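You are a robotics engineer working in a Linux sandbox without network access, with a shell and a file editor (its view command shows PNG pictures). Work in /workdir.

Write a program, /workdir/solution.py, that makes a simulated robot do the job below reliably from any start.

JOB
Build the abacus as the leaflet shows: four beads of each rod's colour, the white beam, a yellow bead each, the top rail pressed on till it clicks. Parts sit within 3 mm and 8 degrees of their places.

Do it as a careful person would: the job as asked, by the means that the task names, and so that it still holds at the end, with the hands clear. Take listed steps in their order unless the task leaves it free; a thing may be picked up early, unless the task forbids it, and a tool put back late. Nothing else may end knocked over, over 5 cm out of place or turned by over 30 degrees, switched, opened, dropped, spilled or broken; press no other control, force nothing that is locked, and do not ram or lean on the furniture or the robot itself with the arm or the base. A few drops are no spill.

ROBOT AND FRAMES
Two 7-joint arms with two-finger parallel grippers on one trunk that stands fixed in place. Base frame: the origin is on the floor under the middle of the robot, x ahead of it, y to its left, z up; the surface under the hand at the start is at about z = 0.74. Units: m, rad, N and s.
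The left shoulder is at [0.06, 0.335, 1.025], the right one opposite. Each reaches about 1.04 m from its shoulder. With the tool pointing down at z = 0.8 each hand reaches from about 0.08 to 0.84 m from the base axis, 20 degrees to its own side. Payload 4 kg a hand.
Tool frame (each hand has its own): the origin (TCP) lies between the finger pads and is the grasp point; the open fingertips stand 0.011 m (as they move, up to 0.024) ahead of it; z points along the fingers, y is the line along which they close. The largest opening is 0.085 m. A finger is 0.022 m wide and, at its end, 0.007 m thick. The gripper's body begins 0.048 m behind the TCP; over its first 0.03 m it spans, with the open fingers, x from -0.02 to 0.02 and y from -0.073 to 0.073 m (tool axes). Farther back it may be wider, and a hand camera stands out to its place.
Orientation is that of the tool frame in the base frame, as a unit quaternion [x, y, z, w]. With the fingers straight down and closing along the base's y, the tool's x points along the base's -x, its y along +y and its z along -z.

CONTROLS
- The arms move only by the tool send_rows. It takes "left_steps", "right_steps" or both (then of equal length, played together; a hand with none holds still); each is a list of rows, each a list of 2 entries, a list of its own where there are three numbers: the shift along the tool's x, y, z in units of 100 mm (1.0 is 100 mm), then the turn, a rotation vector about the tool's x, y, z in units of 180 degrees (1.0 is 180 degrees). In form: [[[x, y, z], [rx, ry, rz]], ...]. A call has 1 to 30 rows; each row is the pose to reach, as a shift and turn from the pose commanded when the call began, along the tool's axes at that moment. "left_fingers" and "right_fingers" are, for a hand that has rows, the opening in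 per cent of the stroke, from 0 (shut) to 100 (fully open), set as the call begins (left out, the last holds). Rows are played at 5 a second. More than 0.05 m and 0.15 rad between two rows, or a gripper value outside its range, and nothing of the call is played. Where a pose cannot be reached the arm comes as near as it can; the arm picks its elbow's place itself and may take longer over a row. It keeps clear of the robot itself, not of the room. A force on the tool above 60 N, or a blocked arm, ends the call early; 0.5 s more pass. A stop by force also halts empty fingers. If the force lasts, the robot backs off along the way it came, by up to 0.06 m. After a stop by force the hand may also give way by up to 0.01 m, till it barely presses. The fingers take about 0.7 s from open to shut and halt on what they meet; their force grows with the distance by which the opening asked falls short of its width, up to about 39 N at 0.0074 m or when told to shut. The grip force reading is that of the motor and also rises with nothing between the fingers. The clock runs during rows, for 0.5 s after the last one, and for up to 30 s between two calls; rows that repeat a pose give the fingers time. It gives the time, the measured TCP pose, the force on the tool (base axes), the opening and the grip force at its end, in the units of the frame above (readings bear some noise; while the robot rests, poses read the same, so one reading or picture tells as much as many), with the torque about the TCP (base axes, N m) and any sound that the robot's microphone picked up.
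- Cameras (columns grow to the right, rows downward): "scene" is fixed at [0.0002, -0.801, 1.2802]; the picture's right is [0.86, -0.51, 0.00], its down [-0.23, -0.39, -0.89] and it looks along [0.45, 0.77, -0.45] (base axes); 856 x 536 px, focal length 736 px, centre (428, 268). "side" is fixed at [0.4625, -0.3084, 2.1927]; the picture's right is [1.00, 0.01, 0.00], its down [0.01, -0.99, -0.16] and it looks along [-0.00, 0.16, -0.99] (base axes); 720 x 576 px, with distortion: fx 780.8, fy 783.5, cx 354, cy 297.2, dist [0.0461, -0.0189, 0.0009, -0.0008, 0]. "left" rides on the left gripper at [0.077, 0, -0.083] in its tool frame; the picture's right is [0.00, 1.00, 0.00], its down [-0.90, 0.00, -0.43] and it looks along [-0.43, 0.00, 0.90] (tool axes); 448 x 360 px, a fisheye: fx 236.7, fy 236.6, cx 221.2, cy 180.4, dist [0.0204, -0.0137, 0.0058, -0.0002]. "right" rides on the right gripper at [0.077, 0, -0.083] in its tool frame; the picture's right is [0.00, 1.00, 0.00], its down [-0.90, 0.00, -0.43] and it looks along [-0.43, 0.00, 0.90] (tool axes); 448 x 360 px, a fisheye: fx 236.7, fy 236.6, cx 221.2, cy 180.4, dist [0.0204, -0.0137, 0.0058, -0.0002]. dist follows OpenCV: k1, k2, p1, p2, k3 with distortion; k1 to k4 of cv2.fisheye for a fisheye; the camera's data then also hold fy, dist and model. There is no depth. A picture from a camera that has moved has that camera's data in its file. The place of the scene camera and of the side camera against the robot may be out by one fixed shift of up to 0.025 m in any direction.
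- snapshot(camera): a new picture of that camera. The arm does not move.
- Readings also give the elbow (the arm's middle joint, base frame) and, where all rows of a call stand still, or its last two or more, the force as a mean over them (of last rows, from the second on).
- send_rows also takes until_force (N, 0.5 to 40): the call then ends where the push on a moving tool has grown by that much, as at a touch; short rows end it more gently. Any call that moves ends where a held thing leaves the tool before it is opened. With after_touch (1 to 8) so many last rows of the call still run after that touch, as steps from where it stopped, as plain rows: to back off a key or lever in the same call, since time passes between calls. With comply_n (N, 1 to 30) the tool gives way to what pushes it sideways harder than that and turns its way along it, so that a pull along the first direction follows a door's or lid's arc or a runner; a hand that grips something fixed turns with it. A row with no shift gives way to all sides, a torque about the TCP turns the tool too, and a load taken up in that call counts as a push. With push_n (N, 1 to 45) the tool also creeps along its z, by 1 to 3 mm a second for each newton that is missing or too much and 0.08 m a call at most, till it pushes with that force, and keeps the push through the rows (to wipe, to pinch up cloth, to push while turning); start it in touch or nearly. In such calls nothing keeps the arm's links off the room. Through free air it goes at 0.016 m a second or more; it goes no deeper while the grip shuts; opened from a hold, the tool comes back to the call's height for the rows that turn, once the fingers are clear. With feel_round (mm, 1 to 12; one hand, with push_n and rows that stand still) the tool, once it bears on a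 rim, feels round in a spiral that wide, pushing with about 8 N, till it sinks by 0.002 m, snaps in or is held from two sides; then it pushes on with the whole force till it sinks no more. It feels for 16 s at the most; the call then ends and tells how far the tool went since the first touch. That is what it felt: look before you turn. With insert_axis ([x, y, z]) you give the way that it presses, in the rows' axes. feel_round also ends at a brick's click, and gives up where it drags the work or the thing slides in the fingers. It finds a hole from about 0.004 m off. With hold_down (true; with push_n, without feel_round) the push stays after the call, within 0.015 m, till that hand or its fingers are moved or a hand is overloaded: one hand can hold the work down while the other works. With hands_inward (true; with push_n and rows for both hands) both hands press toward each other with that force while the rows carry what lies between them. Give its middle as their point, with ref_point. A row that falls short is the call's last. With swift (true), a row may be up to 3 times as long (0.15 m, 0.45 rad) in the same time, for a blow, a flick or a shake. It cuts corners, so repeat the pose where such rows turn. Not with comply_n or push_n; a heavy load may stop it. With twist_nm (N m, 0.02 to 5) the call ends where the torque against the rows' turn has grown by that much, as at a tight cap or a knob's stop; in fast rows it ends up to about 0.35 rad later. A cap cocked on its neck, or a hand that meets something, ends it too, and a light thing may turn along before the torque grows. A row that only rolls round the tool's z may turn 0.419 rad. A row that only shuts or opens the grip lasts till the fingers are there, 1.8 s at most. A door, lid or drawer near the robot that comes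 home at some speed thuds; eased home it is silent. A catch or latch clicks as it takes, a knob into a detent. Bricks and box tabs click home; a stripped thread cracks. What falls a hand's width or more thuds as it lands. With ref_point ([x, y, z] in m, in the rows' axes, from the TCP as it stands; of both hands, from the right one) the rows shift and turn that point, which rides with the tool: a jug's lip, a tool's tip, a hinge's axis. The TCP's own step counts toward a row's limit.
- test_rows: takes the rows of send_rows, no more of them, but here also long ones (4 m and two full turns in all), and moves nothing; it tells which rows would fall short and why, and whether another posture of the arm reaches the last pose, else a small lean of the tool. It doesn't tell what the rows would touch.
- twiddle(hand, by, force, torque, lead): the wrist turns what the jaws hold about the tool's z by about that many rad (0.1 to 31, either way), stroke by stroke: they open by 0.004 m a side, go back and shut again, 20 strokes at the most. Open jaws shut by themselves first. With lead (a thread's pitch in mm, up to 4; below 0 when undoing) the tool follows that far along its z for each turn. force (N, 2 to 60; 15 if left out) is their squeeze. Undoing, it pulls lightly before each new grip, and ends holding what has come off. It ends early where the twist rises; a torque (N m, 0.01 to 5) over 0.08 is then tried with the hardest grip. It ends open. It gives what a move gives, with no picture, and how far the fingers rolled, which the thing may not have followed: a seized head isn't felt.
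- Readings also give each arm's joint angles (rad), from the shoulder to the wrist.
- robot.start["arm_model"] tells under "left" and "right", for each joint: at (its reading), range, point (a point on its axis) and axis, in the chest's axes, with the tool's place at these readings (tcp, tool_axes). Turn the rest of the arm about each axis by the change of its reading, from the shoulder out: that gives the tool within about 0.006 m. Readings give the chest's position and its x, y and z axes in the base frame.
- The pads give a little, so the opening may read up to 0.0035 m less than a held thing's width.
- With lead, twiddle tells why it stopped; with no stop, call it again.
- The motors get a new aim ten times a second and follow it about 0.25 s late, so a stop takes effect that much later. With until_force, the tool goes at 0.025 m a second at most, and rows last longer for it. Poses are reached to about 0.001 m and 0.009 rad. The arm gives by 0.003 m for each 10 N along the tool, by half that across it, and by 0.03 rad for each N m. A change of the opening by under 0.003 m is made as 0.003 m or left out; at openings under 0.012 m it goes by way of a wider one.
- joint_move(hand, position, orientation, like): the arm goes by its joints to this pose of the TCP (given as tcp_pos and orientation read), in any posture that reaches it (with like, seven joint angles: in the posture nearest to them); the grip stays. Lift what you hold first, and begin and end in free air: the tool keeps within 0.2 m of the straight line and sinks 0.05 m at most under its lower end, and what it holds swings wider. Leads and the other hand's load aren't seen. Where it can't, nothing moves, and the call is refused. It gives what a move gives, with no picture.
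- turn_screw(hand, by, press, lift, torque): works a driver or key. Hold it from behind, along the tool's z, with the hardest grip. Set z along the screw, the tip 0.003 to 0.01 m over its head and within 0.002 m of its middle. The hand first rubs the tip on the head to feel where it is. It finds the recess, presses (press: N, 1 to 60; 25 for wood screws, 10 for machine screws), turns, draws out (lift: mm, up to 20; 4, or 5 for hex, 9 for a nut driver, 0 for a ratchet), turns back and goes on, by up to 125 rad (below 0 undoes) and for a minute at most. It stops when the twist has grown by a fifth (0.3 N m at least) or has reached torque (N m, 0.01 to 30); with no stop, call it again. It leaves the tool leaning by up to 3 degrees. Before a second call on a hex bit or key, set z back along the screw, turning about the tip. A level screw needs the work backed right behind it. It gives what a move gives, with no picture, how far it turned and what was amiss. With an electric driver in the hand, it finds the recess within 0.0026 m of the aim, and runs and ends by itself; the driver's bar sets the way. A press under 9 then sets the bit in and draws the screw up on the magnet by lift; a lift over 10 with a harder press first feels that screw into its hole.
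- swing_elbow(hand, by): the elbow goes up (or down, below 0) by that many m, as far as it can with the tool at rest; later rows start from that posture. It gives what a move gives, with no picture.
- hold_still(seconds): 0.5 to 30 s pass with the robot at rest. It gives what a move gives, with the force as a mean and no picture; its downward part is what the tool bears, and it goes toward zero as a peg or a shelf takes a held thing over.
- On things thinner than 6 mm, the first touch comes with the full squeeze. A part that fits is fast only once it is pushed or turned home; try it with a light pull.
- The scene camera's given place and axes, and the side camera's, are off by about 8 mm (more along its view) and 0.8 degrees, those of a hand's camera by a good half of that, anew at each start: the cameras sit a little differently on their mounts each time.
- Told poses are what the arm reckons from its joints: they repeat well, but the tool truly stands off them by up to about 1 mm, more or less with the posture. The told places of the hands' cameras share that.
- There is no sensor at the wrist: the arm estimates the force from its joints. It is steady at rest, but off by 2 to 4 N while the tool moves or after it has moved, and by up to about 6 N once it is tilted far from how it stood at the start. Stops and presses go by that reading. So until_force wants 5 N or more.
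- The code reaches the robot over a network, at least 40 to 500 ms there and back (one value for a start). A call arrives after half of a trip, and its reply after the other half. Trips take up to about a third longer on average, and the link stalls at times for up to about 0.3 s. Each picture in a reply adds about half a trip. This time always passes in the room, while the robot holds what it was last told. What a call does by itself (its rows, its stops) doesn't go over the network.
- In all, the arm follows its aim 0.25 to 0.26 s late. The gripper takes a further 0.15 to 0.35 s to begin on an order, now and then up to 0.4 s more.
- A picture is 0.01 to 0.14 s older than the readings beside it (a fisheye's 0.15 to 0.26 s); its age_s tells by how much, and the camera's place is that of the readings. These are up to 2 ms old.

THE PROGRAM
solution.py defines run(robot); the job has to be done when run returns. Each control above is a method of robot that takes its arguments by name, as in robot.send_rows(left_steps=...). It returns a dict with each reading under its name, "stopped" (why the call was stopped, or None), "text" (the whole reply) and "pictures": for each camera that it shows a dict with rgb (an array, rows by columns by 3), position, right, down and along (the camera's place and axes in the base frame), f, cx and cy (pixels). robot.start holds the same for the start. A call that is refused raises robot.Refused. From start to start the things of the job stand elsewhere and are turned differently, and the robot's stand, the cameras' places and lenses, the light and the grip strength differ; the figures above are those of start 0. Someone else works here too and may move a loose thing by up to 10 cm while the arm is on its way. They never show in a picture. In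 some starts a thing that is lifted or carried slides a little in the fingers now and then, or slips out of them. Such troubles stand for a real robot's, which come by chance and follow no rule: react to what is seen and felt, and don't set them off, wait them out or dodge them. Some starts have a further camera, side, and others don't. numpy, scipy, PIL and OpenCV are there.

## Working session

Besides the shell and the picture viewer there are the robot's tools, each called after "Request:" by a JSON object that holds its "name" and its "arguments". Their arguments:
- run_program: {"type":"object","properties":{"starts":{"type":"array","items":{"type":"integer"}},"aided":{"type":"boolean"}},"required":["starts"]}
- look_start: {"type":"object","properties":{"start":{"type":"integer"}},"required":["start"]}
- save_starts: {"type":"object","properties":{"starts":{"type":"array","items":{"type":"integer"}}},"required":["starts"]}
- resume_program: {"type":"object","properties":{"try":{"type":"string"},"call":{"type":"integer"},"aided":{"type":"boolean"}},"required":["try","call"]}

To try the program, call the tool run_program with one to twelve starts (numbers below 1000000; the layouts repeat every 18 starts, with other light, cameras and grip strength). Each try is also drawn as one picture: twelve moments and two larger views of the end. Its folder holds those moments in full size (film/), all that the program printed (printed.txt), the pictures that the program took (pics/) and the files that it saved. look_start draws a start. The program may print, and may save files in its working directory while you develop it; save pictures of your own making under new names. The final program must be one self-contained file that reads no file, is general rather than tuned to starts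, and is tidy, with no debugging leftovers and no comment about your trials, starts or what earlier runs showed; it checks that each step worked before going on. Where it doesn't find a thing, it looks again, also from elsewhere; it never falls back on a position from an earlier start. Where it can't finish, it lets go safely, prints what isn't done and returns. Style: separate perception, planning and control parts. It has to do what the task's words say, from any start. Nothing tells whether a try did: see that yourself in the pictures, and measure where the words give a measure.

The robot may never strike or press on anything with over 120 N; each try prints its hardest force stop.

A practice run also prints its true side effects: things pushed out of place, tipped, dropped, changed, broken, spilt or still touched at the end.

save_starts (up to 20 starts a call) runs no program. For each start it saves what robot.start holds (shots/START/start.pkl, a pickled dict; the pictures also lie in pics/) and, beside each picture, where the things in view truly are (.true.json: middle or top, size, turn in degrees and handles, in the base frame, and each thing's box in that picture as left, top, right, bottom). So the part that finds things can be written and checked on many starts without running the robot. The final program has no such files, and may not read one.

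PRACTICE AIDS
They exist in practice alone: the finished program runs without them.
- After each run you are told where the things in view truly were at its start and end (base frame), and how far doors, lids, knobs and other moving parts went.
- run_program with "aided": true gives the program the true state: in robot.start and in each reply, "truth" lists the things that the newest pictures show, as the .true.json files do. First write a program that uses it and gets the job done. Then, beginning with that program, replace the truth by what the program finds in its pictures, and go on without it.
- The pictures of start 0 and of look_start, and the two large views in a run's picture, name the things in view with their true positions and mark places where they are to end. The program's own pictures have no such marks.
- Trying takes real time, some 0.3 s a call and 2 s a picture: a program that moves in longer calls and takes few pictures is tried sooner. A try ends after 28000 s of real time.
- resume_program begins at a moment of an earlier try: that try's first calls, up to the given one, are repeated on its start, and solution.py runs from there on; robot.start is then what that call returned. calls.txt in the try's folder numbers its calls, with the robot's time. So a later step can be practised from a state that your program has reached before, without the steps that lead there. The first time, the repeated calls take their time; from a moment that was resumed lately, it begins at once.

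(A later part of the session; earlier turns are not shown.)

```bash
cd /workdir && ls -la . src dev && wc -l src/* dev/*.py && cat dev/build.sh && cat src/10_geometry.py src/20_models.py
```

```text
.:
total 112
drwxr-xr-x  8 agent agent  4096 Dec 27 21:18 .
drwxr-xr-x 22 root  root   4096 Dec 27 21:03 ..
drwxr-xr-x  2 agent agent  4096 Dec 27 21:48 dev
drwxr-xr-x  2 agent agent  4096 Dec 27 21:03 pics
drwxr-xr-x  7 agent agent  4096 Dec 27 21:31 runs
drwxr-xr-x 40 agent agent  4096 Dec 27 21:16 shots
-rw-r--r--  1 agent agent 80560 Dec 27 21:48 solution.py
drwxr-xr-x  2 agent agent  4096 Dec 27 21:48 src
drwxr-xr-x  3 agent agent  4096 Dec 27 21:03 start0

dev:
total 23520
drwxr-xr-x 2 agent agent    4096 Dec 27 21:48 .
drwxr-xr-x 8 agent agent    4096 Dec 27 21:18 ..
-rw-r--r-- 1 agent agent    9258 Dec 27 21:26 40_old.py
-rw-r--r-- 1 agent agent 2657796 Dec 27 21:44 a.png
-rw-r--r-- 1 agent agent 2870511 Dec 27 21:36 b.png
-rwxr-xr-x 1 agent agent     188 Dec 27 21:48 build.sh
-rw-r--r-- 1 agent agent    4284 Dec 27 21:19 cal3.pkl
-rw-r--r-- 1 agent agent    4284 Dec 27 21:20 cal3b.pkl
-rw-r--r-- 1 agent agent    3470 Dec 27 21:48 dev.py
-rw-r--r-- 1 agent agent     917 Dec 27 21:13 dls.py
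-rw-r--r-- 1 agent agent    1807 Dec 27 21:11 explore_base.py
-rw-r--r-- 1 agent agent    2326 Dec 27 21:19 geofit.py
-rw-r--r-- 1 agent agent     690 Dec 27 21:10 kin.py
-rw-r--r-- 1 agent agent    1308 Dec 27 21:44 lib.py
-rw-r--r-- 1 agent agent     311 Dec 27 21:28 m3.txt
-rw-r--r-- 1 agent agent 2706149 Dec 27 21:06 m_scene0.png
-rw-r--r-- 1 agent agent 2680299 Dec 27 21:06 m_scene1.png
-rw-r--r-- 1 agent agent 2579611 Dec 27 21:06 m_scene2.png
-rw-r--r-- 1 agent agent 3646506 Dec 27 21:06 m_side0.png
-rw-r--r-- 1 agent agent 3292042 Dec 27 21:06 m_side1.png
-rw-r--r-- 1 agent agent 3518579 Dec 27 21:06 m_side2.png
-rw-r--r-- 1 agent agent    1077 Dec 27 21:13 ortho.py
-rw-r--r-- 1 agent agent      75 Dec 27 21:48 survey_only.py
-rw-r--r-- 1 agent agent     466 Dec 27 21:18 t1.py
-rw-r--r-- 1 agent agent    1635 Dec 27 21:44 t10.py
-rw-r--r-- 1 agent agent    1274 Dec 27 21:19 t2.py
-rw-r--r-- 1 agent agent    1422 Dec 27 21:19 t3.py
-rw-r--r-- 1 agent agent    1477 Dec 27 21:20 t4.py
-rw-r--r-- 1 agent agent    1045 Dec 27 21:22 t5.py
-rw-r--r-- 1 agent agent    1706 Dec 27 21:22 t6.py
-rw-r--r-- 1 agent agent    1064 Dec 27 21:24 t7.py
-rw-r--r-- 1 agent agent     994 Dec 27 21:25 t8.py
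-rw-r--r-- 1 agent agent     477 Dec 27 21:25 t9.py

src:
total 104
drwxr-xr-x 2 agent agent  4096 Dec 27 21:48 .
drwxr-xr-x 8 agent agent  4096 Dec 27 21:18 ..
-rw-r--r-- 1 agent agent  8229 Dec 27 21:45 10_geometry.py
-rw-r--r-- 1 agent agent  4067 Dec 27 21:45 20_models.py
-rw-r--r-- 1 agent agent 12672 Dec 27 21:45 30_fit.py
-rw-r--r-- 1 agent agent 10524 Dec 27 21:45 40_search.py
-rw-r--r-- 1 agent agent  6245 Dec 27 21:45 50_scene.py
-rw-r--r-- 1 agent agent  5615 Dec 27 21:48 60_arm.py
-rw-r--r-- 1 agent agent 12294 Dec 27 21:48 70_plan.py
-rw-r--r-- 1 agent agent 17369 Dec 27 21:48 80_control.py
   227 src/10_geometry.py
    90 src/20_models.py
   241 src/30_fit.py
   216 src/40_search.py
   127 src/50_scene.py
   115 src/60_arm.py
   225 src/70_plan.py
   375 src/80_control.py
   188 dev/40_old.py
    44 dev/dev.py
    19 dev/dls.py
    31 dev/explore_base.py
    40 dev/geofit.py
    16 dev/kin.py
    22 dev/lib.py
    21 dev/ortho.py
     3 dev/survey_only.py
     8 dev/t1.py
    20 dev/t10.py
    25 dev/t2.py
    24 dev/t3.py
    25 dev/t4.py
    16 dev/t5.py
    25 dev/t6.py
    19 dev/t7.py
    18 dev/t8.py
     7 dev/t9.py
  2187 total
#!/bin/sh
cd /workdir; cat src/[1-8]*.py > solution.py
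for f in "$@"; do cat dev/$f.py >> solution.py; done
python -c "import ast;ast.parse(open('solution.py').read())"; wc -l solution.py
"""Builds the school abacus with two arms and their hand cameras.

Geometry    frames, convex solids and the models of the parts
Perception  finds the parts by colour and fits their outlines to the pictures
Planning    arm kinematics, clearances, grips and paths
Control     moves, grips and the steps of the leaflet, each with its check
"""
import functools
import itertools
from collections import Counter, namedtuple

import cv2
import numpy as np
from scipy import ndimage
from scipy.spatial import ConvexHull
from scipy.spatial.transform import Rotation

# ============================================================================
# Geometry
# ============================================================================

MM = 0.001
DEG = np.pi / 180
X, Y, UP = np.eye(3)


def unit(v):
    v = np.asarray(v, float)
    return v / np.maximum(np.linalg.norm(v, axis=-1, keepdims=True), 1e-12)


def turn(rotvec):
    """The rotation matrix of a rotation vector."""
    return cv2.Rodrigues(np.asarray(rotvec, float).reshape(3, 1))[0]


def rotvec(matrix):
    return Rotation.from_matrix(matrix).as_rotvec()


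def turn_between(a, b):
    """The smallest rotation that takes direction a to direction b."""
    a, b = unit(a), unit(b)
    axis = np.cross(a, b)
    return turn(unit(axis) * np.arctan2(np.linalg.norm(axis), a @ b))


def angle_between(a, b):
    return float(np.arccos(np.clip(unit(a) @ unit(b), -1, 1)))


def frame(place=(0, 0, 0), axes=None):
    """A pose as a 4 x 4 matrix."""
    pose = np.eye(4)
    pose[:3, 3] = place
    if axes is not None:
        pose[:3, :3] = axes
    return pose


def upright(place, yaw=0.0):
    return frame(place, turn(UP * yaw))


def inverse(pose):
    return frame(-pose[:3, :3].T @ pose[:3, 3], pose[:3, :3].T)


def shifted(pose, shift):
    return frame(pose[:3, 3] + shift, pose[:3, :3])


def spun(pose, angle):
    """The pose turned about its own z."""
    return pose @ upright((0, 0, 0), angle)


def apply(pose, points):
    return np.asarray(points, float) @ pose[:3, :3].T + pose[:3, 3]


def yaw_of(pose):
    return float(np.arctan2(pose[1, 0], pose[0, 0]))


def tilt_of(pose):
    return angle_between(pose[:3, 2], UP)


def wrap(angle):
    return (angle + np.pi) % (2 * np.pi) - np.pi


def flat_distance(a, b):
    return float(np.hypot(a[0] - b[0], a[1] - b[1]))


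def offset(a, b):
    """The distance and the angle between two poses."""
    return float(np.linalg.norm(a[:3, 3] - b[:3, 3])), float(np.linalg.norm(rotvec(a[:3, :3].T @ b[:3, :3])))


def ramp(value, zero, one):
    return np.clip((value - zero) / (one - zero), 0, 1)


class Solid:
    """A convex solid of one paint. A mark is a flat patch on another solid."""

    def __init__(self, corners, paint=None, mark=False):
        self.corners = np.asarray(corners, float)
        self.paint, self.mark = paint, mark
        hull = ConvexHull(self.corners)
        self.planes, face = np.unique(hull.equations.round(7), axis=0, return_inverse=True)
        face = face.ravel()
        edges = [(face[i], face[j], *np.delete(hull.simplices[i], k))
                 for i, row in enumerate(hull.neighbors) for k, j in enumerate(row)
                 if face[i] < face[j]]
        self.edges = np.array(edges)
        self.low, self.high = self.corners.min(0), self.corners.max(0)
        self.middle = (self.low + self.high) / 2
        self.radius = np.linalg.norm(self.corners - self.middle, axis=1).max()

    def outline(self, eye, spacing):
        """Points on the outline seen from eye, its direction there and the length each stands for.

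        The spacing is an angle at the eye.
        """
        facing = self.planes[:, :3] @ eye + self.planes[:, 3] > 0
        rim = self.edges[facing[self.edges[:, 0]] != facing[self.edges[:, 1]]]
        a, b = self.corners[rim[:, 2]], self.corners[rim[:, 3]]
        span = np.linalg.norm(unit(a - eye) - unit(b - eye), axis=1) / spacing
        count = np.maximum(1, span.round().astype(int))
        edge = np.repeat(np.arange(len(rim)), count)
        part = (np.arange(len(edge)) - (np.cumsum(count) - count)[edge] + 0.5) / count[edge]
        return a[edge] + (b - a)[edge] * part[:, None], unit(b - a)[edge], (span / count)[edge]

    def moved(self, pose):
        return Solid(apply(pose, self.corners), self.paint, self.mark)

    def entry(self, eye, points, grow=0.0):
        """Where the rays from eye (0) through points (1) enter this solid; infinite where they miss it."""
        ways = points - eye
        near = np.linalg.norm(np.cross(unit(ways), self.middle - eye), axis=1) < self.radius + 2 * abs(grow)
        entry = np.full(len(points), np.inf)
        rate = ways[near] @ self.planes[:, :3].T
        rate[np.abs(rate) < 1e-12] = 1e-12
        reach = (grow - self.planes[:, :3] @ eye - self.planes[:, 3]) / rate
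        enter = np.where(rate < 0, reach, 0).max(1, initial=0)
        leave = np.where(rate > 0, reach, np.inf).min(1, initial=np.inf)
        entry[near] = np.where(enter < leave, enter, np.inf)
        return entry

    def distance(self, points):
        """The distance of points from the box round this solid."""
        return np.linalg.norm(np.maximum(np.maximum(self.low - points, points - self.high), 0), axis=-1)

    def gaps(self, poses, other):
        """A lower bound of the distance from another solid, for each of this one's poses in the other's frame."""
        axes, places = poses[:, :3, :3], poses[:, :3, 3:]
        mine = axes @ self.corners.T + places
        theirs = axes.transpose(0, 2, 1) @ (other.corners.T - places)
        return np.maximum(((other.planes[:, :3] @ mine).min(2) + other.planes[:, 3]).max(1),
                          ((self.planes[:, :3] @ theirs).min(2) + self.planes[:, 3]).max(1))


class Body:
    """A rigid thing: its solids, its pose and how far that is trusted before a fit."""

    def __init__(self, name, solids, pose):
        self.name, self.solids, self.pose = name, solids, pose
        self.prior, self.spread = pose, np.array([0.02] * 3 + [0.5] * 3)

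    @property
    def place(self):
        return self.pose[:3, 3]

    @property
    def bulk(self):
        return [solid for solid in self.solids if not solid.mark]

    def expect(self, across, height, tilt, yaw, pose=None):
        """Sets the pose that a fit starts from and by how much it may be out."""
        self.prior = self.pose = self.pose if pose is None else pose
        self.spread = np.array([across, across, height, tilt, tilt, yaw])
        return self

    def hides(self, eye, points, grow=0.0):
        back = inverse(self.pose)
        eye, points = apply(back, eye), apply(back, points)
        return np.any([solid.entry(eye, points, grow) < 1 for solid in self.bulk], axis=0)


def lowest(solids, pose):
    """The height of the lowest corner of solids at that pose."""
    return min(apply(pose, solid.corners)[:, 2].min() for solid in solids)


def clearance(solids, poses, bodies, enough=0.02):
    """How far the solids keep from the bodies at each of the poses; more than enough is not told apart."""
    poses = np.asarray(poses)
    least = np.full(len(poses), enough)
    for body in bodies:
        local = inverse(body.pose) @ poses
        for solid in solids:
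            middles = local[:, :3, :3] @ solid.middle + local[:, :3, 3]
            for other in body.bulk:
                near = other.distance(middles) - solid.radius < least
                if near.any():
                    least[near] = np.minimum(least[near], solid.gaps(local[near], other))
    return least


def box(low, high, paint=None):
    return Solid(np.array(list(itertools.product(*zip(low, high)))) * MM, paint)


def lathe(x, y, profile, paint=None, sides=32, mark=False):
    """A solid of revolution about the upright through (x, y); the profile lists (radius, z) in mm."""
    angles = np.arange(sides) * 2 * np.pi / sides
    fill = 2 / (1 + np.cos(np.pi / sides))
    return Solid(np.array([(x + r * fill * np.cos(a), y + r * fill * np.sin(a), z)
                           for r, z in profile for a in angles]) * MM, paint, mark)


def spot(x, y, z, radius, paint):
    return lathe(x, y, [(radius, z - 0.01), (radius, z + 0.01)], paint, mark=True)


# The robot's hand, in its tool frame. Solids are given in mm.

STROKE = 0.085
FINGERS_DOWN = np.diag([-1.0, 1.0, -1.0])
PALM = box((-20, -35, -90), (20, 35, -60))
HAND_BACK = [box((-20, -35, -78), (20, 35, -48)), lathe(0, 0, [(41, -140), (41, -95), (36, -78)], sides=12),
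             lathe(0, 0, [(47, -360), (47, -140)], sides=12), box((35, -18, -122), (107, 18, -75)),
             box((30, -47, -182), (93, 47, -146)), box((-63, -22, -128), (-35, 22, -87))]


def fingertip(opening):
    """How far the fingertips stand ahead of the tool's origin at that opening."""
    return np.sqrt(0.0575 ** 2 - (opening / 2 - 0.0066) ** 2) - 0.033


@functools.lru_cache(maxsize=64)
def finger_solids(opening):
    half, tip = opening / 2 / MM, fingertip(opening) / MM
    pad = (11, half, tip), (11, half + 7, tip), (11, half, tip - 38), (11, half + 14, tip - 38)
    links = ((20, half + 1, tip - 39), (20, half + 13, tip - 39), (14, half + 31, tip - 46),
             (20, 6, -76), (15, 70, -72), (15, 70, -90))
    return [Solid(np.array([(face * x, side * y, z) for x, y, z in profile for face in (-1, 1)]) * MM)
            for profile in (pad, links) for side in (-1, 1)]


def hand_solids(opening):
    return finger_solids(round(opening, 4)) + HAND_BACK


# The room and the kit. A loose part's origin is its middle; that of the other things is on the table.

TABLE_Z = 0.74
TABLE_AREA = (0.16, 1.08), (-0.7, 0.7)
TABLE = [box((0, -1500, -100), (1500, 1500, 0))]
WALL = [box((-500, 0, 0), (1500, 100, 2500))]
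BOARD_THICKNESS = 8 * MM
BOARD = [box((-150, -125, 2), (150, 125, 8), "board")]
LEAFLET_LEAN = 31 * DEG
LEAFLET = [box((0, -210, 0), (2, 210, 297), "white")]

PLATE_TOP, POST_TOP, ROD_TOP, RAIL_TOP = 25.5 * MM, 114 * MM, 167 * MM, 175 * MM
RODS, DOWELS, DOT_SIDE = (-45, 0, 45), (-88, 88), -29
ROD_COLOURS = ("red", "blue", "green")
BEAD_COLOURS = ROD_COLOURS + ("yellow",)
BEADS_PER_ROD = 4
BAR_LENGTH = 202 * MM

Kind = namedtuple("Kind", "solids width height")
KINDS = {colour: Kind([lathe(0, 0, [(9.5, -9), (18, -4), (18, 4), (9.5, 9)], colour), spot(0, 0, 4, 18, "edge"),
                       spot(0, 0, 9, 4.2, "hole"), spot(0, 0, -9, 4.2, "hole")], 36 * MM, 18 * MM)
         for colour in BEAD_COLOURS}
KINDS["beam"] = Kind([box((-101, -13, -6), (101, 13, 5.9)), box((-101, -13, 5.9), (101, 13, 6), "white")]
                     + [spot(x, 0, 6, 3.5 if x in RODS else 5.5, "hole") for x in RODS + DOWELS], 26 * MM, 12 * MM)
KINDS["rail"] = Kind([box((-100.8, -12.8, -8.8), (100.8, 12.8, 8.8), "wood"),
                      Solid(box((-100.8, -12.8, 8.8), (100.8, 12.8, 8.82)).corners, "edge", mark=True)],
                     26 * MM, 18 * MM)


def part(name, pose):
    return Body(name, KINDS[name].solids, pose)


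def is_bead(name):
    return name in BEAD_COLOURS


def base_solids(dots=()):
    solids = [box((-104.8, -39.8, 3), (104.8, 39.8, 25), "wood")]
    for x in DOWELS:
        solids += [box((x - 10.7, -12.7, 25), (x + 10.7, 12.7, 113.8), "wood"),
                   lathe(x, 0, [(5, 113.8), (5, 166), (3.5, 168)], "wood", 20)]
    solids += [lathe(x, 0, [(3, 25), (3, 164.5), (2, 166.5)], "edge", 16) for x in RODS]
    return solids + [spot(x, DOT_SIDE, 25, 6.7, colour) for x, colour in zip(RODS, dots)]


Step = namedtuple("Step", "name seat title")


def leaflet_steps(dots):
    """The parts in the leaflet's order, each with its seat in the base's frame."""
    bead, beam, rail = (KINDS[name].height for name in ("yellow", "beam", "rail"))
    rods = {colour: RODS[dots.index(colour)] * MM for colour in ROD_COLOURS}
    steps = [Step(colour, frame((x, 0, PLATE_TOP + (level + 0.5) * bead)), f"{colour} bead {level + 1}")
             for colour, x in rods.items() for level in range(BEADS_PER_ROD)]
    steps.append(Step("beam", frame((0, 0, POST_TOP + beam / 2)), "white beam"))
    steps += [Step("yellow", frame((x, 0, POST_TOP + beam + bead / 2)), f"yellow bead on the {colour} rod")
              for colour, x in rods.items()]
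    return steps + [Step("rail", frame((0, 0, RAIL_TOP - rail / 2)), "top rail")]
```

```bash
cd /workdir && cat src/30_fit.py src/40_search.py
```

```text
# ============================================================================
# Perception
# ============================================================================

FISHEYE_CIRCLE = 1.04
GAMMA = 2.2
OUTLINE_STEP = 2.0
MOUNT_SPREAD = np.array([5 * MM] * 3 + [0.6 * DEG] * 3)
TOLD_SPREAD = np.array([0.5 * MM] * 3 + [0.1 * DEG] * 3)


class Mount:
    """How a camera truly sits against its told place, in its own axes."""

    def __init__(self):
        self.pose = np.eye(4)


class View:
    """One picture of a hand's fisheye camera, with the tool's pose and the fingers' opening at that time."""

    def __init__(self, picture, mount, tool, opening):
        self.rgb = np.asarray(picture["rgb"], np.float32)
        self.light = (self.rgb / 255) ** GAMMA
        self.height, self.width = self.rgb.shape[:2]
        axes = np.array([picture["right"], picture["down"], picture["along"]], float).T
        self.told = frame(picture["position"], Rotation.from_matrix(axes).as_matrix())
        self.mount, self.error = mount, np.eye(4)
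        self.hand = Body("hand", finger_solids(round(opening, 4)) + [PALM], tool)
        self.focal = np.array([picture["f"], picture["fy"]], float)
        self.centre = np.array([picture["cx"], picture["cy"]], float)
        self.dist = np.array(picture["dist"], float)
        self.paints = classify(self.rgb)

    @property
    def pose(self):
        return self.told @ self.mount.pose @ self.error

    @property
    def eye(self):
        return self.pose[:3, 3]

    def lens(self, points):
        """Pixels of points given in the camera's axes."""
        x, y, z = points[..., 0], points[..., 1], points[..., 2]
        k = self.dist
        r = np.maximum(np.hypot(x, y), 1e-9)
        t = np.minimum(np.arctan2(r, z), 1.5)
        scale = t * (1 + t ** 2 * (k[0] + t ** 2 * (k[1] + t ** 2 * (k[2] + t ** 2 * k[3])))) / r
        return np.stack([x * scale, y * scale], -1) * self.focal + self.centre

    def project(self, points):
        return self.lens(apply(inverse(self.pose), points))

    def sees(self, points, margin=4):
        """Which points are in the picture and not behind the camera's own hand."""
        pixels = self.project(points)
        seen = np.all((pixels > margin) & (pixels < np.array([self.width, self.height]) - 1 - margin), axis=1)
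        seen &= np.linalg.norm((pixels - self.centre) / (self.focal - margin), axis=1) < FISHEYE_CIRCLE
        seen[seen] = ~self.hand.hides(self.eye, points[seen], 2 * MM)
        return seen


def classify(rgb):
    """Maps that rise by about 1 from a paint's surroundings to the paint itself."""
    smooth = cv2.GaussianBlur(rgb, (0, 0), 0.7)
    hue, sat, value = cv2.split(cv2.cvtColor(smooth / 255, cv2.COLOR_RGB2HSV))
    hue = np.where(hue > 300, hue - 360, hue)
    table = ramp(hue, 38, 48) * ramp(hue, 185, 175) * ramp(sat, 0.36, 0.3) * ramp(sat, 0.03, 0.06)
    bare = value[(table > 0.5) & (value > 0.25)]
    value = value / (np.median(bare) if len(bare) > 2000 else 0.5)
    lit = ramp(value, 0.15, 0.3)
    paints = {
        "red": ramp(hue, -25, -15) * ramp(hue, 13, 9) * ramp(sat, 0.35, 0.5) * ramp(value, 0.25, 0.4),
        "yellow": ramp(hue, 34, 39) * ramp(hue, 62, 55) * ramp(sat, 0.5, 0.66) * lit,
        "green": ramp(hue, 80, 100) * ramp(hue, 170, 155) * ramp(sat, 0.27, 0.38) * lit,
        "blue": ramp(hue, 208, 215) * ramp(hue, 255, 245) * ramp(sat, 0.34, 0.47) * lit,
        "brown": (ramp(hue, -15, 0) * ramp(hue, 40, 30) * ramp(sat, 0.12, 0.22) * ramp(sat, 0.8, 0.7)
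                  * ramp(value - (28 - hue).clip(0, 10) * 0.06, 0.95, 0.75) * ramp(value, 0.1, 0.2)),
        "board": (ramp(hue, 23, 27) * ramp(hue, 47, 42) * ramp(sat, 0.25, 0.32) * ramp(sat, 0.68, 0.62)
                  * ramp(value, 0.6, 0.8)),
        "table": table * ramp(value, 0.35, 0.5),
        "paper": ramp(value * (1 - sat), 0.8, 1.3),
        "white": np.log(smooth[..., 2] + 10) / 0.3,
        "hole": -np.log(smooth.max(2) + 10) / 0.4,
    }
    paints["wood"] = 0.7 * paints["brown"] - np.log(smooth[..., 1] + 10) / 0.7
    return {name: share.astype(np.float32) for name, share in paints.items()}


def sample(image, pixels):
    """The image's values at any array of pixels."""
    flat = np.ascontiguousarray(pixels, np.float32).reshape(-1, 2)
    rows = -(-len(flat) // 1024)
    grid = np.zeros((max(rows, 1) * 1024, 2), np.float32)
    grid[:len(flat)] = flat
    values = cv2.remap(image, grid.reshape(-1, 1024, 2), None, cv2.INTER_LINEAR, borderMode=cv2.BORDER_REPLICATE)
    return values.reshape((-1,) + image.shape[2:])[:len(flat)].reshape(pixels.shape[:-1] + image.shape[2:])


class Trace:
    """Where the outline of a body is found in one view, within reach pixels of where it should be."""

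    def __init__(self, view, body, others, reach):
        self.view, self.body = view, body
        self._lay_out(others)
        if len(self.points):
            self._search(reach)

    def _lay_out(self, others):
        """Spreads points along the outline, but not where it is hidden or has the same paint behind it."""
        view, body = self.view, self.body
        eye = apply(inverse(body.pose), view.eye)
        rows = []
        for index, solid in enumerate(body.solids):
            if solid.paint:
                points, ways, lengths = solid.outline(eye, OUTLINE_STEP / view.focal[0])
                outward = np.cross(ways, points - eye)
                outward *= np.sign(np.sum(outward * (points - solid.middle), axis=1))[:, None]
                rows.append(np.c_[points, unit(outward), ways, lengths, np.full(len(points), index)])
        rows = np.concatenate(rows)
        rows = rows[view.sees(apply(body.pose, rows[:, :3]))]
        paints = np.array([solid.paint or "" for solid in body.solids])
        for other in [body] + [other for other in others if other is not body]:
            into = inverse(other.pose) @ body.pose
            for index, solid in enumerate(other.solids):
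                if len(rows) and not solid.mark:
                    owner = rows[:, 10].astype(int)
                    entry = solid.entry(apply(into, eye), apply(into, rows[:, :3]), -0.1 * MM if other is body else MM)
                    lost = (entry < 1) | (np.isfinite(entry) & (paints[owner] == solid.paint))
                    rows = rows[~lost | ((owner == index) & (other is body))]
        self.points, self.lengths, self.solid = rows[:, :3], rows[:, 9], rows[:, 10].astype(int)
        self.pixels, outer, ahead = (view.project(apply(body.pose, self.points + 0.1 * MM * step))
                                     for step in (0, rows[:, 3:6], rows[:, 6:9]))
        self.normals = unit(ahead - self.pixels)[:, ::-1] * [1, -1]
        self.normals *= np.sign(np.sum(self.normals * (outer - self.pixels), axis=1))[:, None]
        self.offsets, self.strengths = np.zeros(len(rows)), np.zeros(len(rows))

    def _search(self, reach):
        """Looks across the outline, in half pixels, for a sharp change where the solid's paint ends."""
        margin = 6
        steps = np.arange(-round(2 * reach) - margin, round(2 * reach) + margin + 1) * 0.5
        lines = self.pixels[:, None] + self.normals[:, None] * steps[:, None]
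        beside = (self.normals[:, ::-1] * [1, -1])[:, None]
        colour = sum(sample(self.view.light, lines + k * beside) for k in (-1, 0, 1)) / 3
        colour *= 255 / GAMMA * (colour.mean(axis=(1, 2), keepdims=True) + 0.005) ** (1 / GAMMA - 1)
        share = np.zeros(lines.shape[:2], np.float32)
        for index in np.unique(self.solid):
            mine = self.solid == index
            paint = self.body.solids[index].paint
            share[mine] = -0.09 * steps if paint == "edge" else sample(self.view.paints[paint], lines[mine])

        def at(values, step):
            return values[:, margin + step:values.shape[1] - margin + step]

        change = np.linalg.norm(at(colour, 1) - at(colour, -1), axis=2)
        leaving = (np.maximum(at(share, -3), at(share, -6)) - at(share, 3)).clip(0, 1)
        steps = steps[margin:-margin]
        peak = np.zeros(change.shape, bool)
        peak[:, 1:-1] = (change[:, 1:-1] >= change[:, :-2]) & (change[:, 1:-1] > change[:, 2:])
        strength = peak * ramp(change, 3, 14) * leaving
        best = (strength * np.sqrt(change) * np.exp(-0.5 * (steps / reach) ** 2)).argmax(1).clip(1, len(steps) - 2)
        row = np.arange(len(best))
        before, top, after = change[row, best - 1], change[row, best], change[row, best + 1]
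        between = 0.25 * (before - after) / np.minimum(before - 2 * top + after, -1e-6)
        self.offsets = steps[best] + between.clip(-0.25, 0.25)
        self.strengths = strength[row, best]

    def equations(self):
        """The pixel residuals, and their slopes for the body's and for the camera's six freedoms."""
        camera = self.view.pose
        world = apply(self.body.pose, self.points)
        local = apply(inverse(camera), world)
        pixels = self.view.lens(local)
        slope = np.stack([np.sum((self.view.lens(local + step) - pixels) * self.normals, axis=1)
                          for step in np.eye(3) * 1e-6], 1) / 1e-6
        outer = slope @ camera[:3, :3].T
        residual = np.sum((pixels - self.pixels) * self.normals, axis=1) - self.offsets
        return (residual, np.c_[outer, np.cross(world - self.body.place, outer)],
                -np.c_[slope, np.cross(local, slope)])

    def match(self):
        """The length of outline in pixels that should show, and the length that does."""
        found = (self.strengths > 0.15) & (np.abs(self.offsets) < 1.0)
        return OUTLINE_STEP * np.array([self.lengths.sum(), self.lengths[found].sum()])


def fit(bodies, views, others=(), reaches=(6, 4, 2.5, 1.5, 1.5), calibrate=False):
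    """Moves the bodies till their outlines lie on the pictures' edges.

    With calibrate, the cameras' mounts and the small error of each told place are fitted too.
    """
    mounts = list({id(view.mount): view.mount for view in views}.values()) if calibrate else []
    unknowns = list(bodies) + mounts + (list(views) if calibrate else [])
    slot = {id(thing): np.arange(6 * i, 6 * i + 6) for i, thing in enumerate(unknowns)}
    screens = list(bodies) + list(others)
    for reach in reaches:
        traces = [Trace(view, body, screens, reach) for view in views for body in bodies]
        traces = [trace for trace in traces if trace.strengths.sum() > 2]
        for _ in range(3):
            normal, pull = np.zeros((6 * len(unknowns),) * 2), np.zeros(6 * len(unknowns))

            def add(index, slopes, residual, weight):
                normal[np.ix_(index, index)] += slopes.T @ (slopes * weight[:, None])
                pull[index] -= slopes.T @ (residual * weight)

            def hold(thing, shift, axes, spread):
                add(slot[id(thing)], np.eye(6), np.r_[shift, rotvec(axes)], 1 / spread ** 2)

            for trace in traces:
                residual, of_body, of_camera = trace.equations()
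                weight = trace.strengths * trace.lengths / (1 + (residual / (0.3 * reach)) ** 2)
                if calibrate:
                    index = np.r_[slot[id(trace.body)], slot[id(trace.view.mount)], slot[id(trace.view)]]
                    add(index, np.c_[of_body, of_camera, of_camera], residual, weight)
                else:
                    add(slot[id(trace.body)], of_body, residual, weight)
            for body in bodies:
                hold(body, body.place - body.prior[:3, 3], body.pose[:3, :3] @ body.prior[:3, :3].T, body.spread)
            for mount in mounts:
                hold(mount, mount.pose[:3, 3], mount.pose[:3, :3], MOUNT_SPREAD)
            for view in views if calibrate else ():
                hold(view, view.error[:3, 3], view.error[:3, :3], TOLD_SPREAD)
            step = np.linalg.solve(normal, pull)
            for body in bodies:
                shift, spin = step[slot[id(body)]].reshape(2, 3)
                body.pose = frame(body.place + shift, turn(spin) @ body.pose[:3, :3])
            for mount in mounts:
                shift, spin = step[slot[id(mount)]].reshape(2, 3)
                mount.pose = mount.pose @ frame(shift, turn(spin))
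            for view in views if calibrate else ():
                shift, spin = step[slot[id(view)]].reshape(2, 3)
                view.error = view.error @ frame(shift, turn(spin))


def match(body, views, others=()):
    """How many pixels of a body's outline should show in the views, and the share of them that does."""
    due, found = sum((Trace(view, body, others, 2.0).match() for view in views), np.zeros(2))
    return due, found / max(due, 1.0)


class Floorplan:
    """The views laid onto one level of the room, cell by cell."""

    def __init__(self, views, z, area, cell, hiders=()):
        (x0, x1), (y0, y1) = area
        self.z, self.cell = z, cell
        self.xs, self.ys = np.arange(x0, x1, cell), np.arange(y0, y1, cell)
        self.shape = len(self.xs), len(self.ys)
        points = np.stack([*np.meshgrid(self.xs, self.ys, indexing="ij"), np.full(self.shape, z)], -1).reshape(-1, 3)
        self.layers = []
        for view in views:
            steep = -unit(points - view.eye)[:, 2]
            seen = steep > 0.4
            seen[seen] = view.sees(points[seen])
            for body in hiders:
                seen[seen] = ~body.hides(view.eye, points[seen], 2 * MM)
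            self.layers.append((view, view.project(points), (seen * steep ** 4).reshape(self.shape)))
        self.weight = sum(weight for _, _, weight in self.layers)
        self.seen = (self.weight > 0).astype(np.float32)

    def paint(self, name):
        total = sum(sample(view.paints[name], pixels).reshape(self.shape) * weight
                    for view, pixels, weight in self.layers)
        return (total / np.maximum(self.weight, 1e-9)).astype(np.float32)

    def peaks(self, name, pattern, size, yaws, count, apart):
        """The best (contrast, place, yaw) of a pattern that gives the masks of a thing and of its surroundings."""
        paint = self.paint(name)
        steps = np.arange(-int(size / self.cell), int(size / self.cell) + 1) * self.cell
        dx, dy = np.meshgrid(steps, steps, indexing="ij")
        scores = []
        for yaw in yaws:
            means, shown = [], True
            for mask in pattern(dx * np.cos(yaw) + dy * np.sin(yaw), dy * np.cos(yaw) - dx * np.sin(yaw)):
                kernel = (mask / mask.sum()).astype(np.float32)
                total, share = (cv2.filter2D(image, -1, kernel, borderType=cv2.BORDER_CONSTANT)
                                for image in (paint, self.seen))
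                means.append(total / np.maximum(share, 0.01))
                shown = shown & (share > 0.5)
            scores.append(np.where(shown, means[0] - means[1], 0))
        best, which = np.max(scores, 0), np.argmax(scores, 0)
        found = []
        while len(found) < count and best.max() > 0.2:
            i, j = np.unravel_index(best.argmax(), self.shape)
            found.append((best[i, j], np.array([self.xs[i], self.ys[j], self.z]), yaws[which[i, j]]))
            best[np.hypot(*np.meshgrid(self.xs - self.xs[i], self.ys - self.ys[j], indexing="ij")) < apart] = 0
        return found


HALF_TURN = np.arange(-90, 90, 4) * DEG


def rectangle(length, width, rim):
    def pattern(x, y):
        out = np.maximum(np.abs(x) - length / 2, np.abs(y) - width / 2)
        return out < -2 * MM, (out > 4 * MM) & (out < 4 * MM + rim)
    return pattern


def disc(x, y):
    r = np.hypot(x, y)
    return (r > 6 * MM) & (r < 16 * MM), (r > 25 * MM) & (r < 33 * MM)


def leaflet_foot(x, y):
    return ((x > 0) & (x < 0.014) & (np.abs(y) < 0.21),
            (x > -0.02) & (x < 0.014) & (np.abs(y) < 0.24) & ((x < -0.004) | (np.abs(y) > 0.215)))


def around(place, radius):
    return (place[0] - radius, place[0] + radius), (place[1] - radius, place[1] + radius)


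def showing(body, views, others=(), count=5):
    """The views that show most of a body."""
    probes = apply(body.pose, np.concatenate([solid.corners[::max(1, len(solid.corners) // 12)]
                                              for solid in body.bulk]))
    rated = []
    for view in views:
        seen = view.sees(probes)
        for other in others:
            if other is not body and seen.any():
                seen[seen] = ~other.hides(view.eye, probes[seen])
        if seen.mean() > 0.25:
            rated.append((seen.mean() / np.linalg.norm(view.eye - body.place), view))
    return [view for _, view in sorted(rated, key=lambda pair: -pair[0])[:count]]


def fit_and_rate(body, views, others, reaches):
    """Fits a body and gives the share of its outline that the views bear out."""
    fit([body], views, others, reaches)
    due, share = match(body, views, others)
    return share if due > 30 else 0.0


def best_fitted(guesses, views, others, least, reaches=(10, 7, 4, 2.5, 1.5)):
    """The guess that the pictures bear out best once it is fitted, if any does well enough."""
    rated = [(fit_and_rate(body, showing(body, views, others), others, reaches), body) for body in guesses]
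    share, body = max(rated, key=lambda pair: pair[0], default=(0, None))
    return body if share >= least else None


def read_dots(base, views, others):
    """The colours of the three dots by the rods, and how clearly the faintest of them shows."""
    colours, clearness = [], []
    for x in RODS:
        point = apply(base.pose, np.array([[x * MM, DOT_SIDE * MM, PLATE_TOP + MM]]))
        shares = [[sample(view.paints[colour], view.project(point))[0] for colour in ROD_COLOURS] for view in views
                  if view.sees(point)[0] and not any(body.hides(view.eye, point)[0] for body in [base, *others])]
        shares = np.mean(shares, axis=0) if shares else np.zeros(3)
        colours.append(ROD_COLOURS[shares.argmax()])
        clearness.append(shares.max())
    return tuple(colours), min(clearness) if len(set(colours)) == 3 else 0.0


def find_base(views, solids, others):
    """The base, with whatever solids it carries, and the colours of its rods; None if it does not show."""
    plan = Floorplan(views, TABLE_Z + PLATE_TOP, TABLE_AREA, 4 * MM, others)
    for _, place, yaw in plan.peaks("brown", rectangle(0.21, 0.08, 0.02), 0.14, HALF_TURN, 6, 0.04):
        for half_turn in (0, np.pi):
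            guess = Body("base", solids, upright(place - UP * PLATE_TOP, yaw + half_turn))
            base = best_fitted([guess.expect(0.02, 2 * MM, 0.2 * DEG, 0.2)], views, others, 0.4, (12, 9, 6, 4, 2.5, 2))
            if base:
                dots, clearness = read_dots(base, views, others)
                if clearness > 0.3:
                    return base, dots
    return None


def find_leaflet(views):
    plan = Floorplan(views, TABLE_Z + 5 * MM, ((0.6, 1.1), TABLE_AREA[1]), 4 * MM)
    lean = frame(axes=turn(Y * LEAFLET_LEAN))
    guesses = [Body("leaflet", LEAFLET, upright(place, yaw) @ lean).expect(0.02, 2 * MM, 0.5 * DEG, 0.1)
               for _, place, yaw in plan.peaks("paper", leaflet_foot, 0.25, np.arange(-30, 31, 2) * DEG, 4, 0.05)]
    return best_fitted(guesses, views, (), 0.3)


def find_boards(views, others):
    plan = Floorplan(views, TABLE_Z + BOARD_THICKNESS, TABLE_AREA, 6 * MM, others)
    boards = []
    for contrast, place, yaw in plan.peaks("board", rectangle(0.3, 0.25, 0.02), 0.23, HALF_TURN, 2, 0.25):
        if contrast > 0.35:
            board = Body("board", BOARD, upright(place - UP * BOARD_THICKNESS, yaw))
            fit([board.expect(0.01, 0.1 * MM, 0.01 * DEG, 0.1)], showing(board, views), others, (10, 7, 4, 2.5, 1.5))
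            boards.append(board)
    return boards


def find_table_edge(views):
    """The y of the table's left edge, or None."""
    plan = Floorplan(views, TABLE_Z, ((0.3, 0.7), (0.4, 0.9)), 5 * MM)
    table = ndimage.uniform_filter(plan.paint("table"), 3) > 0.5
    ends = [plan.ys[np.flatnonzero(row)[-1]] for row in table if row.any()]
    return float(np.median(ends)) if len(ends) > 10 else None


def find_bar(name, views, others, area=TABLE_AREA):
    """The beam or the rail where it lies, or None."""
    kind = KINDS[name]
    plan = Floorplan(views, TABLE_Z + 4 * MM + kind.height, area, 3 * MM, others)
    peaks = plan.peaks("paper" if name == "beam" else "brown", rectangle(BAR_LENGTH, kind.width, 0.012),
                       0.125, HALF_TURN, 4, 0.06)
    guesses = [part(name, upright(place - UP * kind.height / 2, yaw)).expect(0.015, 5 * MM, 1.5 * DEG, 0.1)
               for _, place, yaw in peaks]
    return best_fitted(guesses, views, others, 0.55)


def settle_bead(bead, views, others):
    """Fits a bead as lying flat, and as leaning each way where that does not suit the pictures."""
    share = fit_and_rate(bead.expect(8 * MM, 5 * MM, 15 * DEG, 0.01), views, others, (7, 4, 2.5, 1.5))
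    trials, place = [(share, bead.pose)], bead.place
    if share < 0.75 or tilt_of(bead.pose) > 6 * DEG:
        leans = [(30, way) for way in range(0, 360, 60)] + [(85, way) for way in range(0, 180, 45)]
        for lean, way in leans:
            if lean < 45 or max(share for share, _ in trials) < 0.6:
                axes = turn(turn(UP * way * DEG) @ X * lean * DEG)
                bead.expect(8 * MM, 5 * MM, 15 * DEG, 15 * DEG, frame(place, axes))
                trials.append((fit_and_rate(bead, views, others, (5, 3, 2, 1.5)), bead.pose))
    share, bead.pose = max(trials, key=lambda pair: pair[0])
    return share


def find_beads(views, others, known, area=TABLE_AREA):
    """The loose beads that the views show, besides the known ones."""
    plan = Floorplan(views, TABLE_Z + 0.014, area, 3 * MM, others)
    found = []

    def is_new(place, apart):
        return all(bead.name != colour or np.linalg.norm(bead.place - place) > apart for bead in known + found)

    for colour in BEAD_COLOURS:
        for contrast, place, _ in plan.peaks(colour, disc, 0.035, [0.0], 7, 0.028):
            if contrast > 0.3 and is_new(place, 0.018):
                bead = part(colour, frame(place))
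                if (settle_bead(bead, showing(bead, views, others, 4), others) > 0.45
                        and TABLE_Z + 4 * MM < bead.place[2] < TABLE_Z + 0.06 and is_new(bead.place, 0.015)):
                    found.append(bead)
    return found


def find_in_hand(held, view, others):
    """Fits a part to the picture of the hand that holds it; gives the share of its outline that shows."""
    start, tool = held.pose, view.hand.pose
    trials = []
    for slide, sink, pivot in ((0, 0, 0), (0, 0, 20), (0, 0, -20), (7, 0, 0), (-7, 0, 0), (0, 7, 0), (0, 0, 40), (0, 0, -40)):
        guess = frame(start[:3, 3] + tool[:3, :3] @ [slide * MM, 0, sink * MM],
                      turn(tool[:3, 1] * pivot * DEG / (1 if is_bead(held.name) else 4)) @ start[:3, :3])
        tilt = 8 * DEG if is_bead(held.name) else 3 * DEG
        share = fit_and_rate(held.expect(4 * MM, 4 * MM, tilt, tilt, guess), [view], others, (9, 6, 4, 2.5, 1.5, 1.5))
        trials.append((share, held.pose))
        if share > 0.8:
            break
    share, held.pose = max(trials, key=lambda pair: pair[0])
    return share
```

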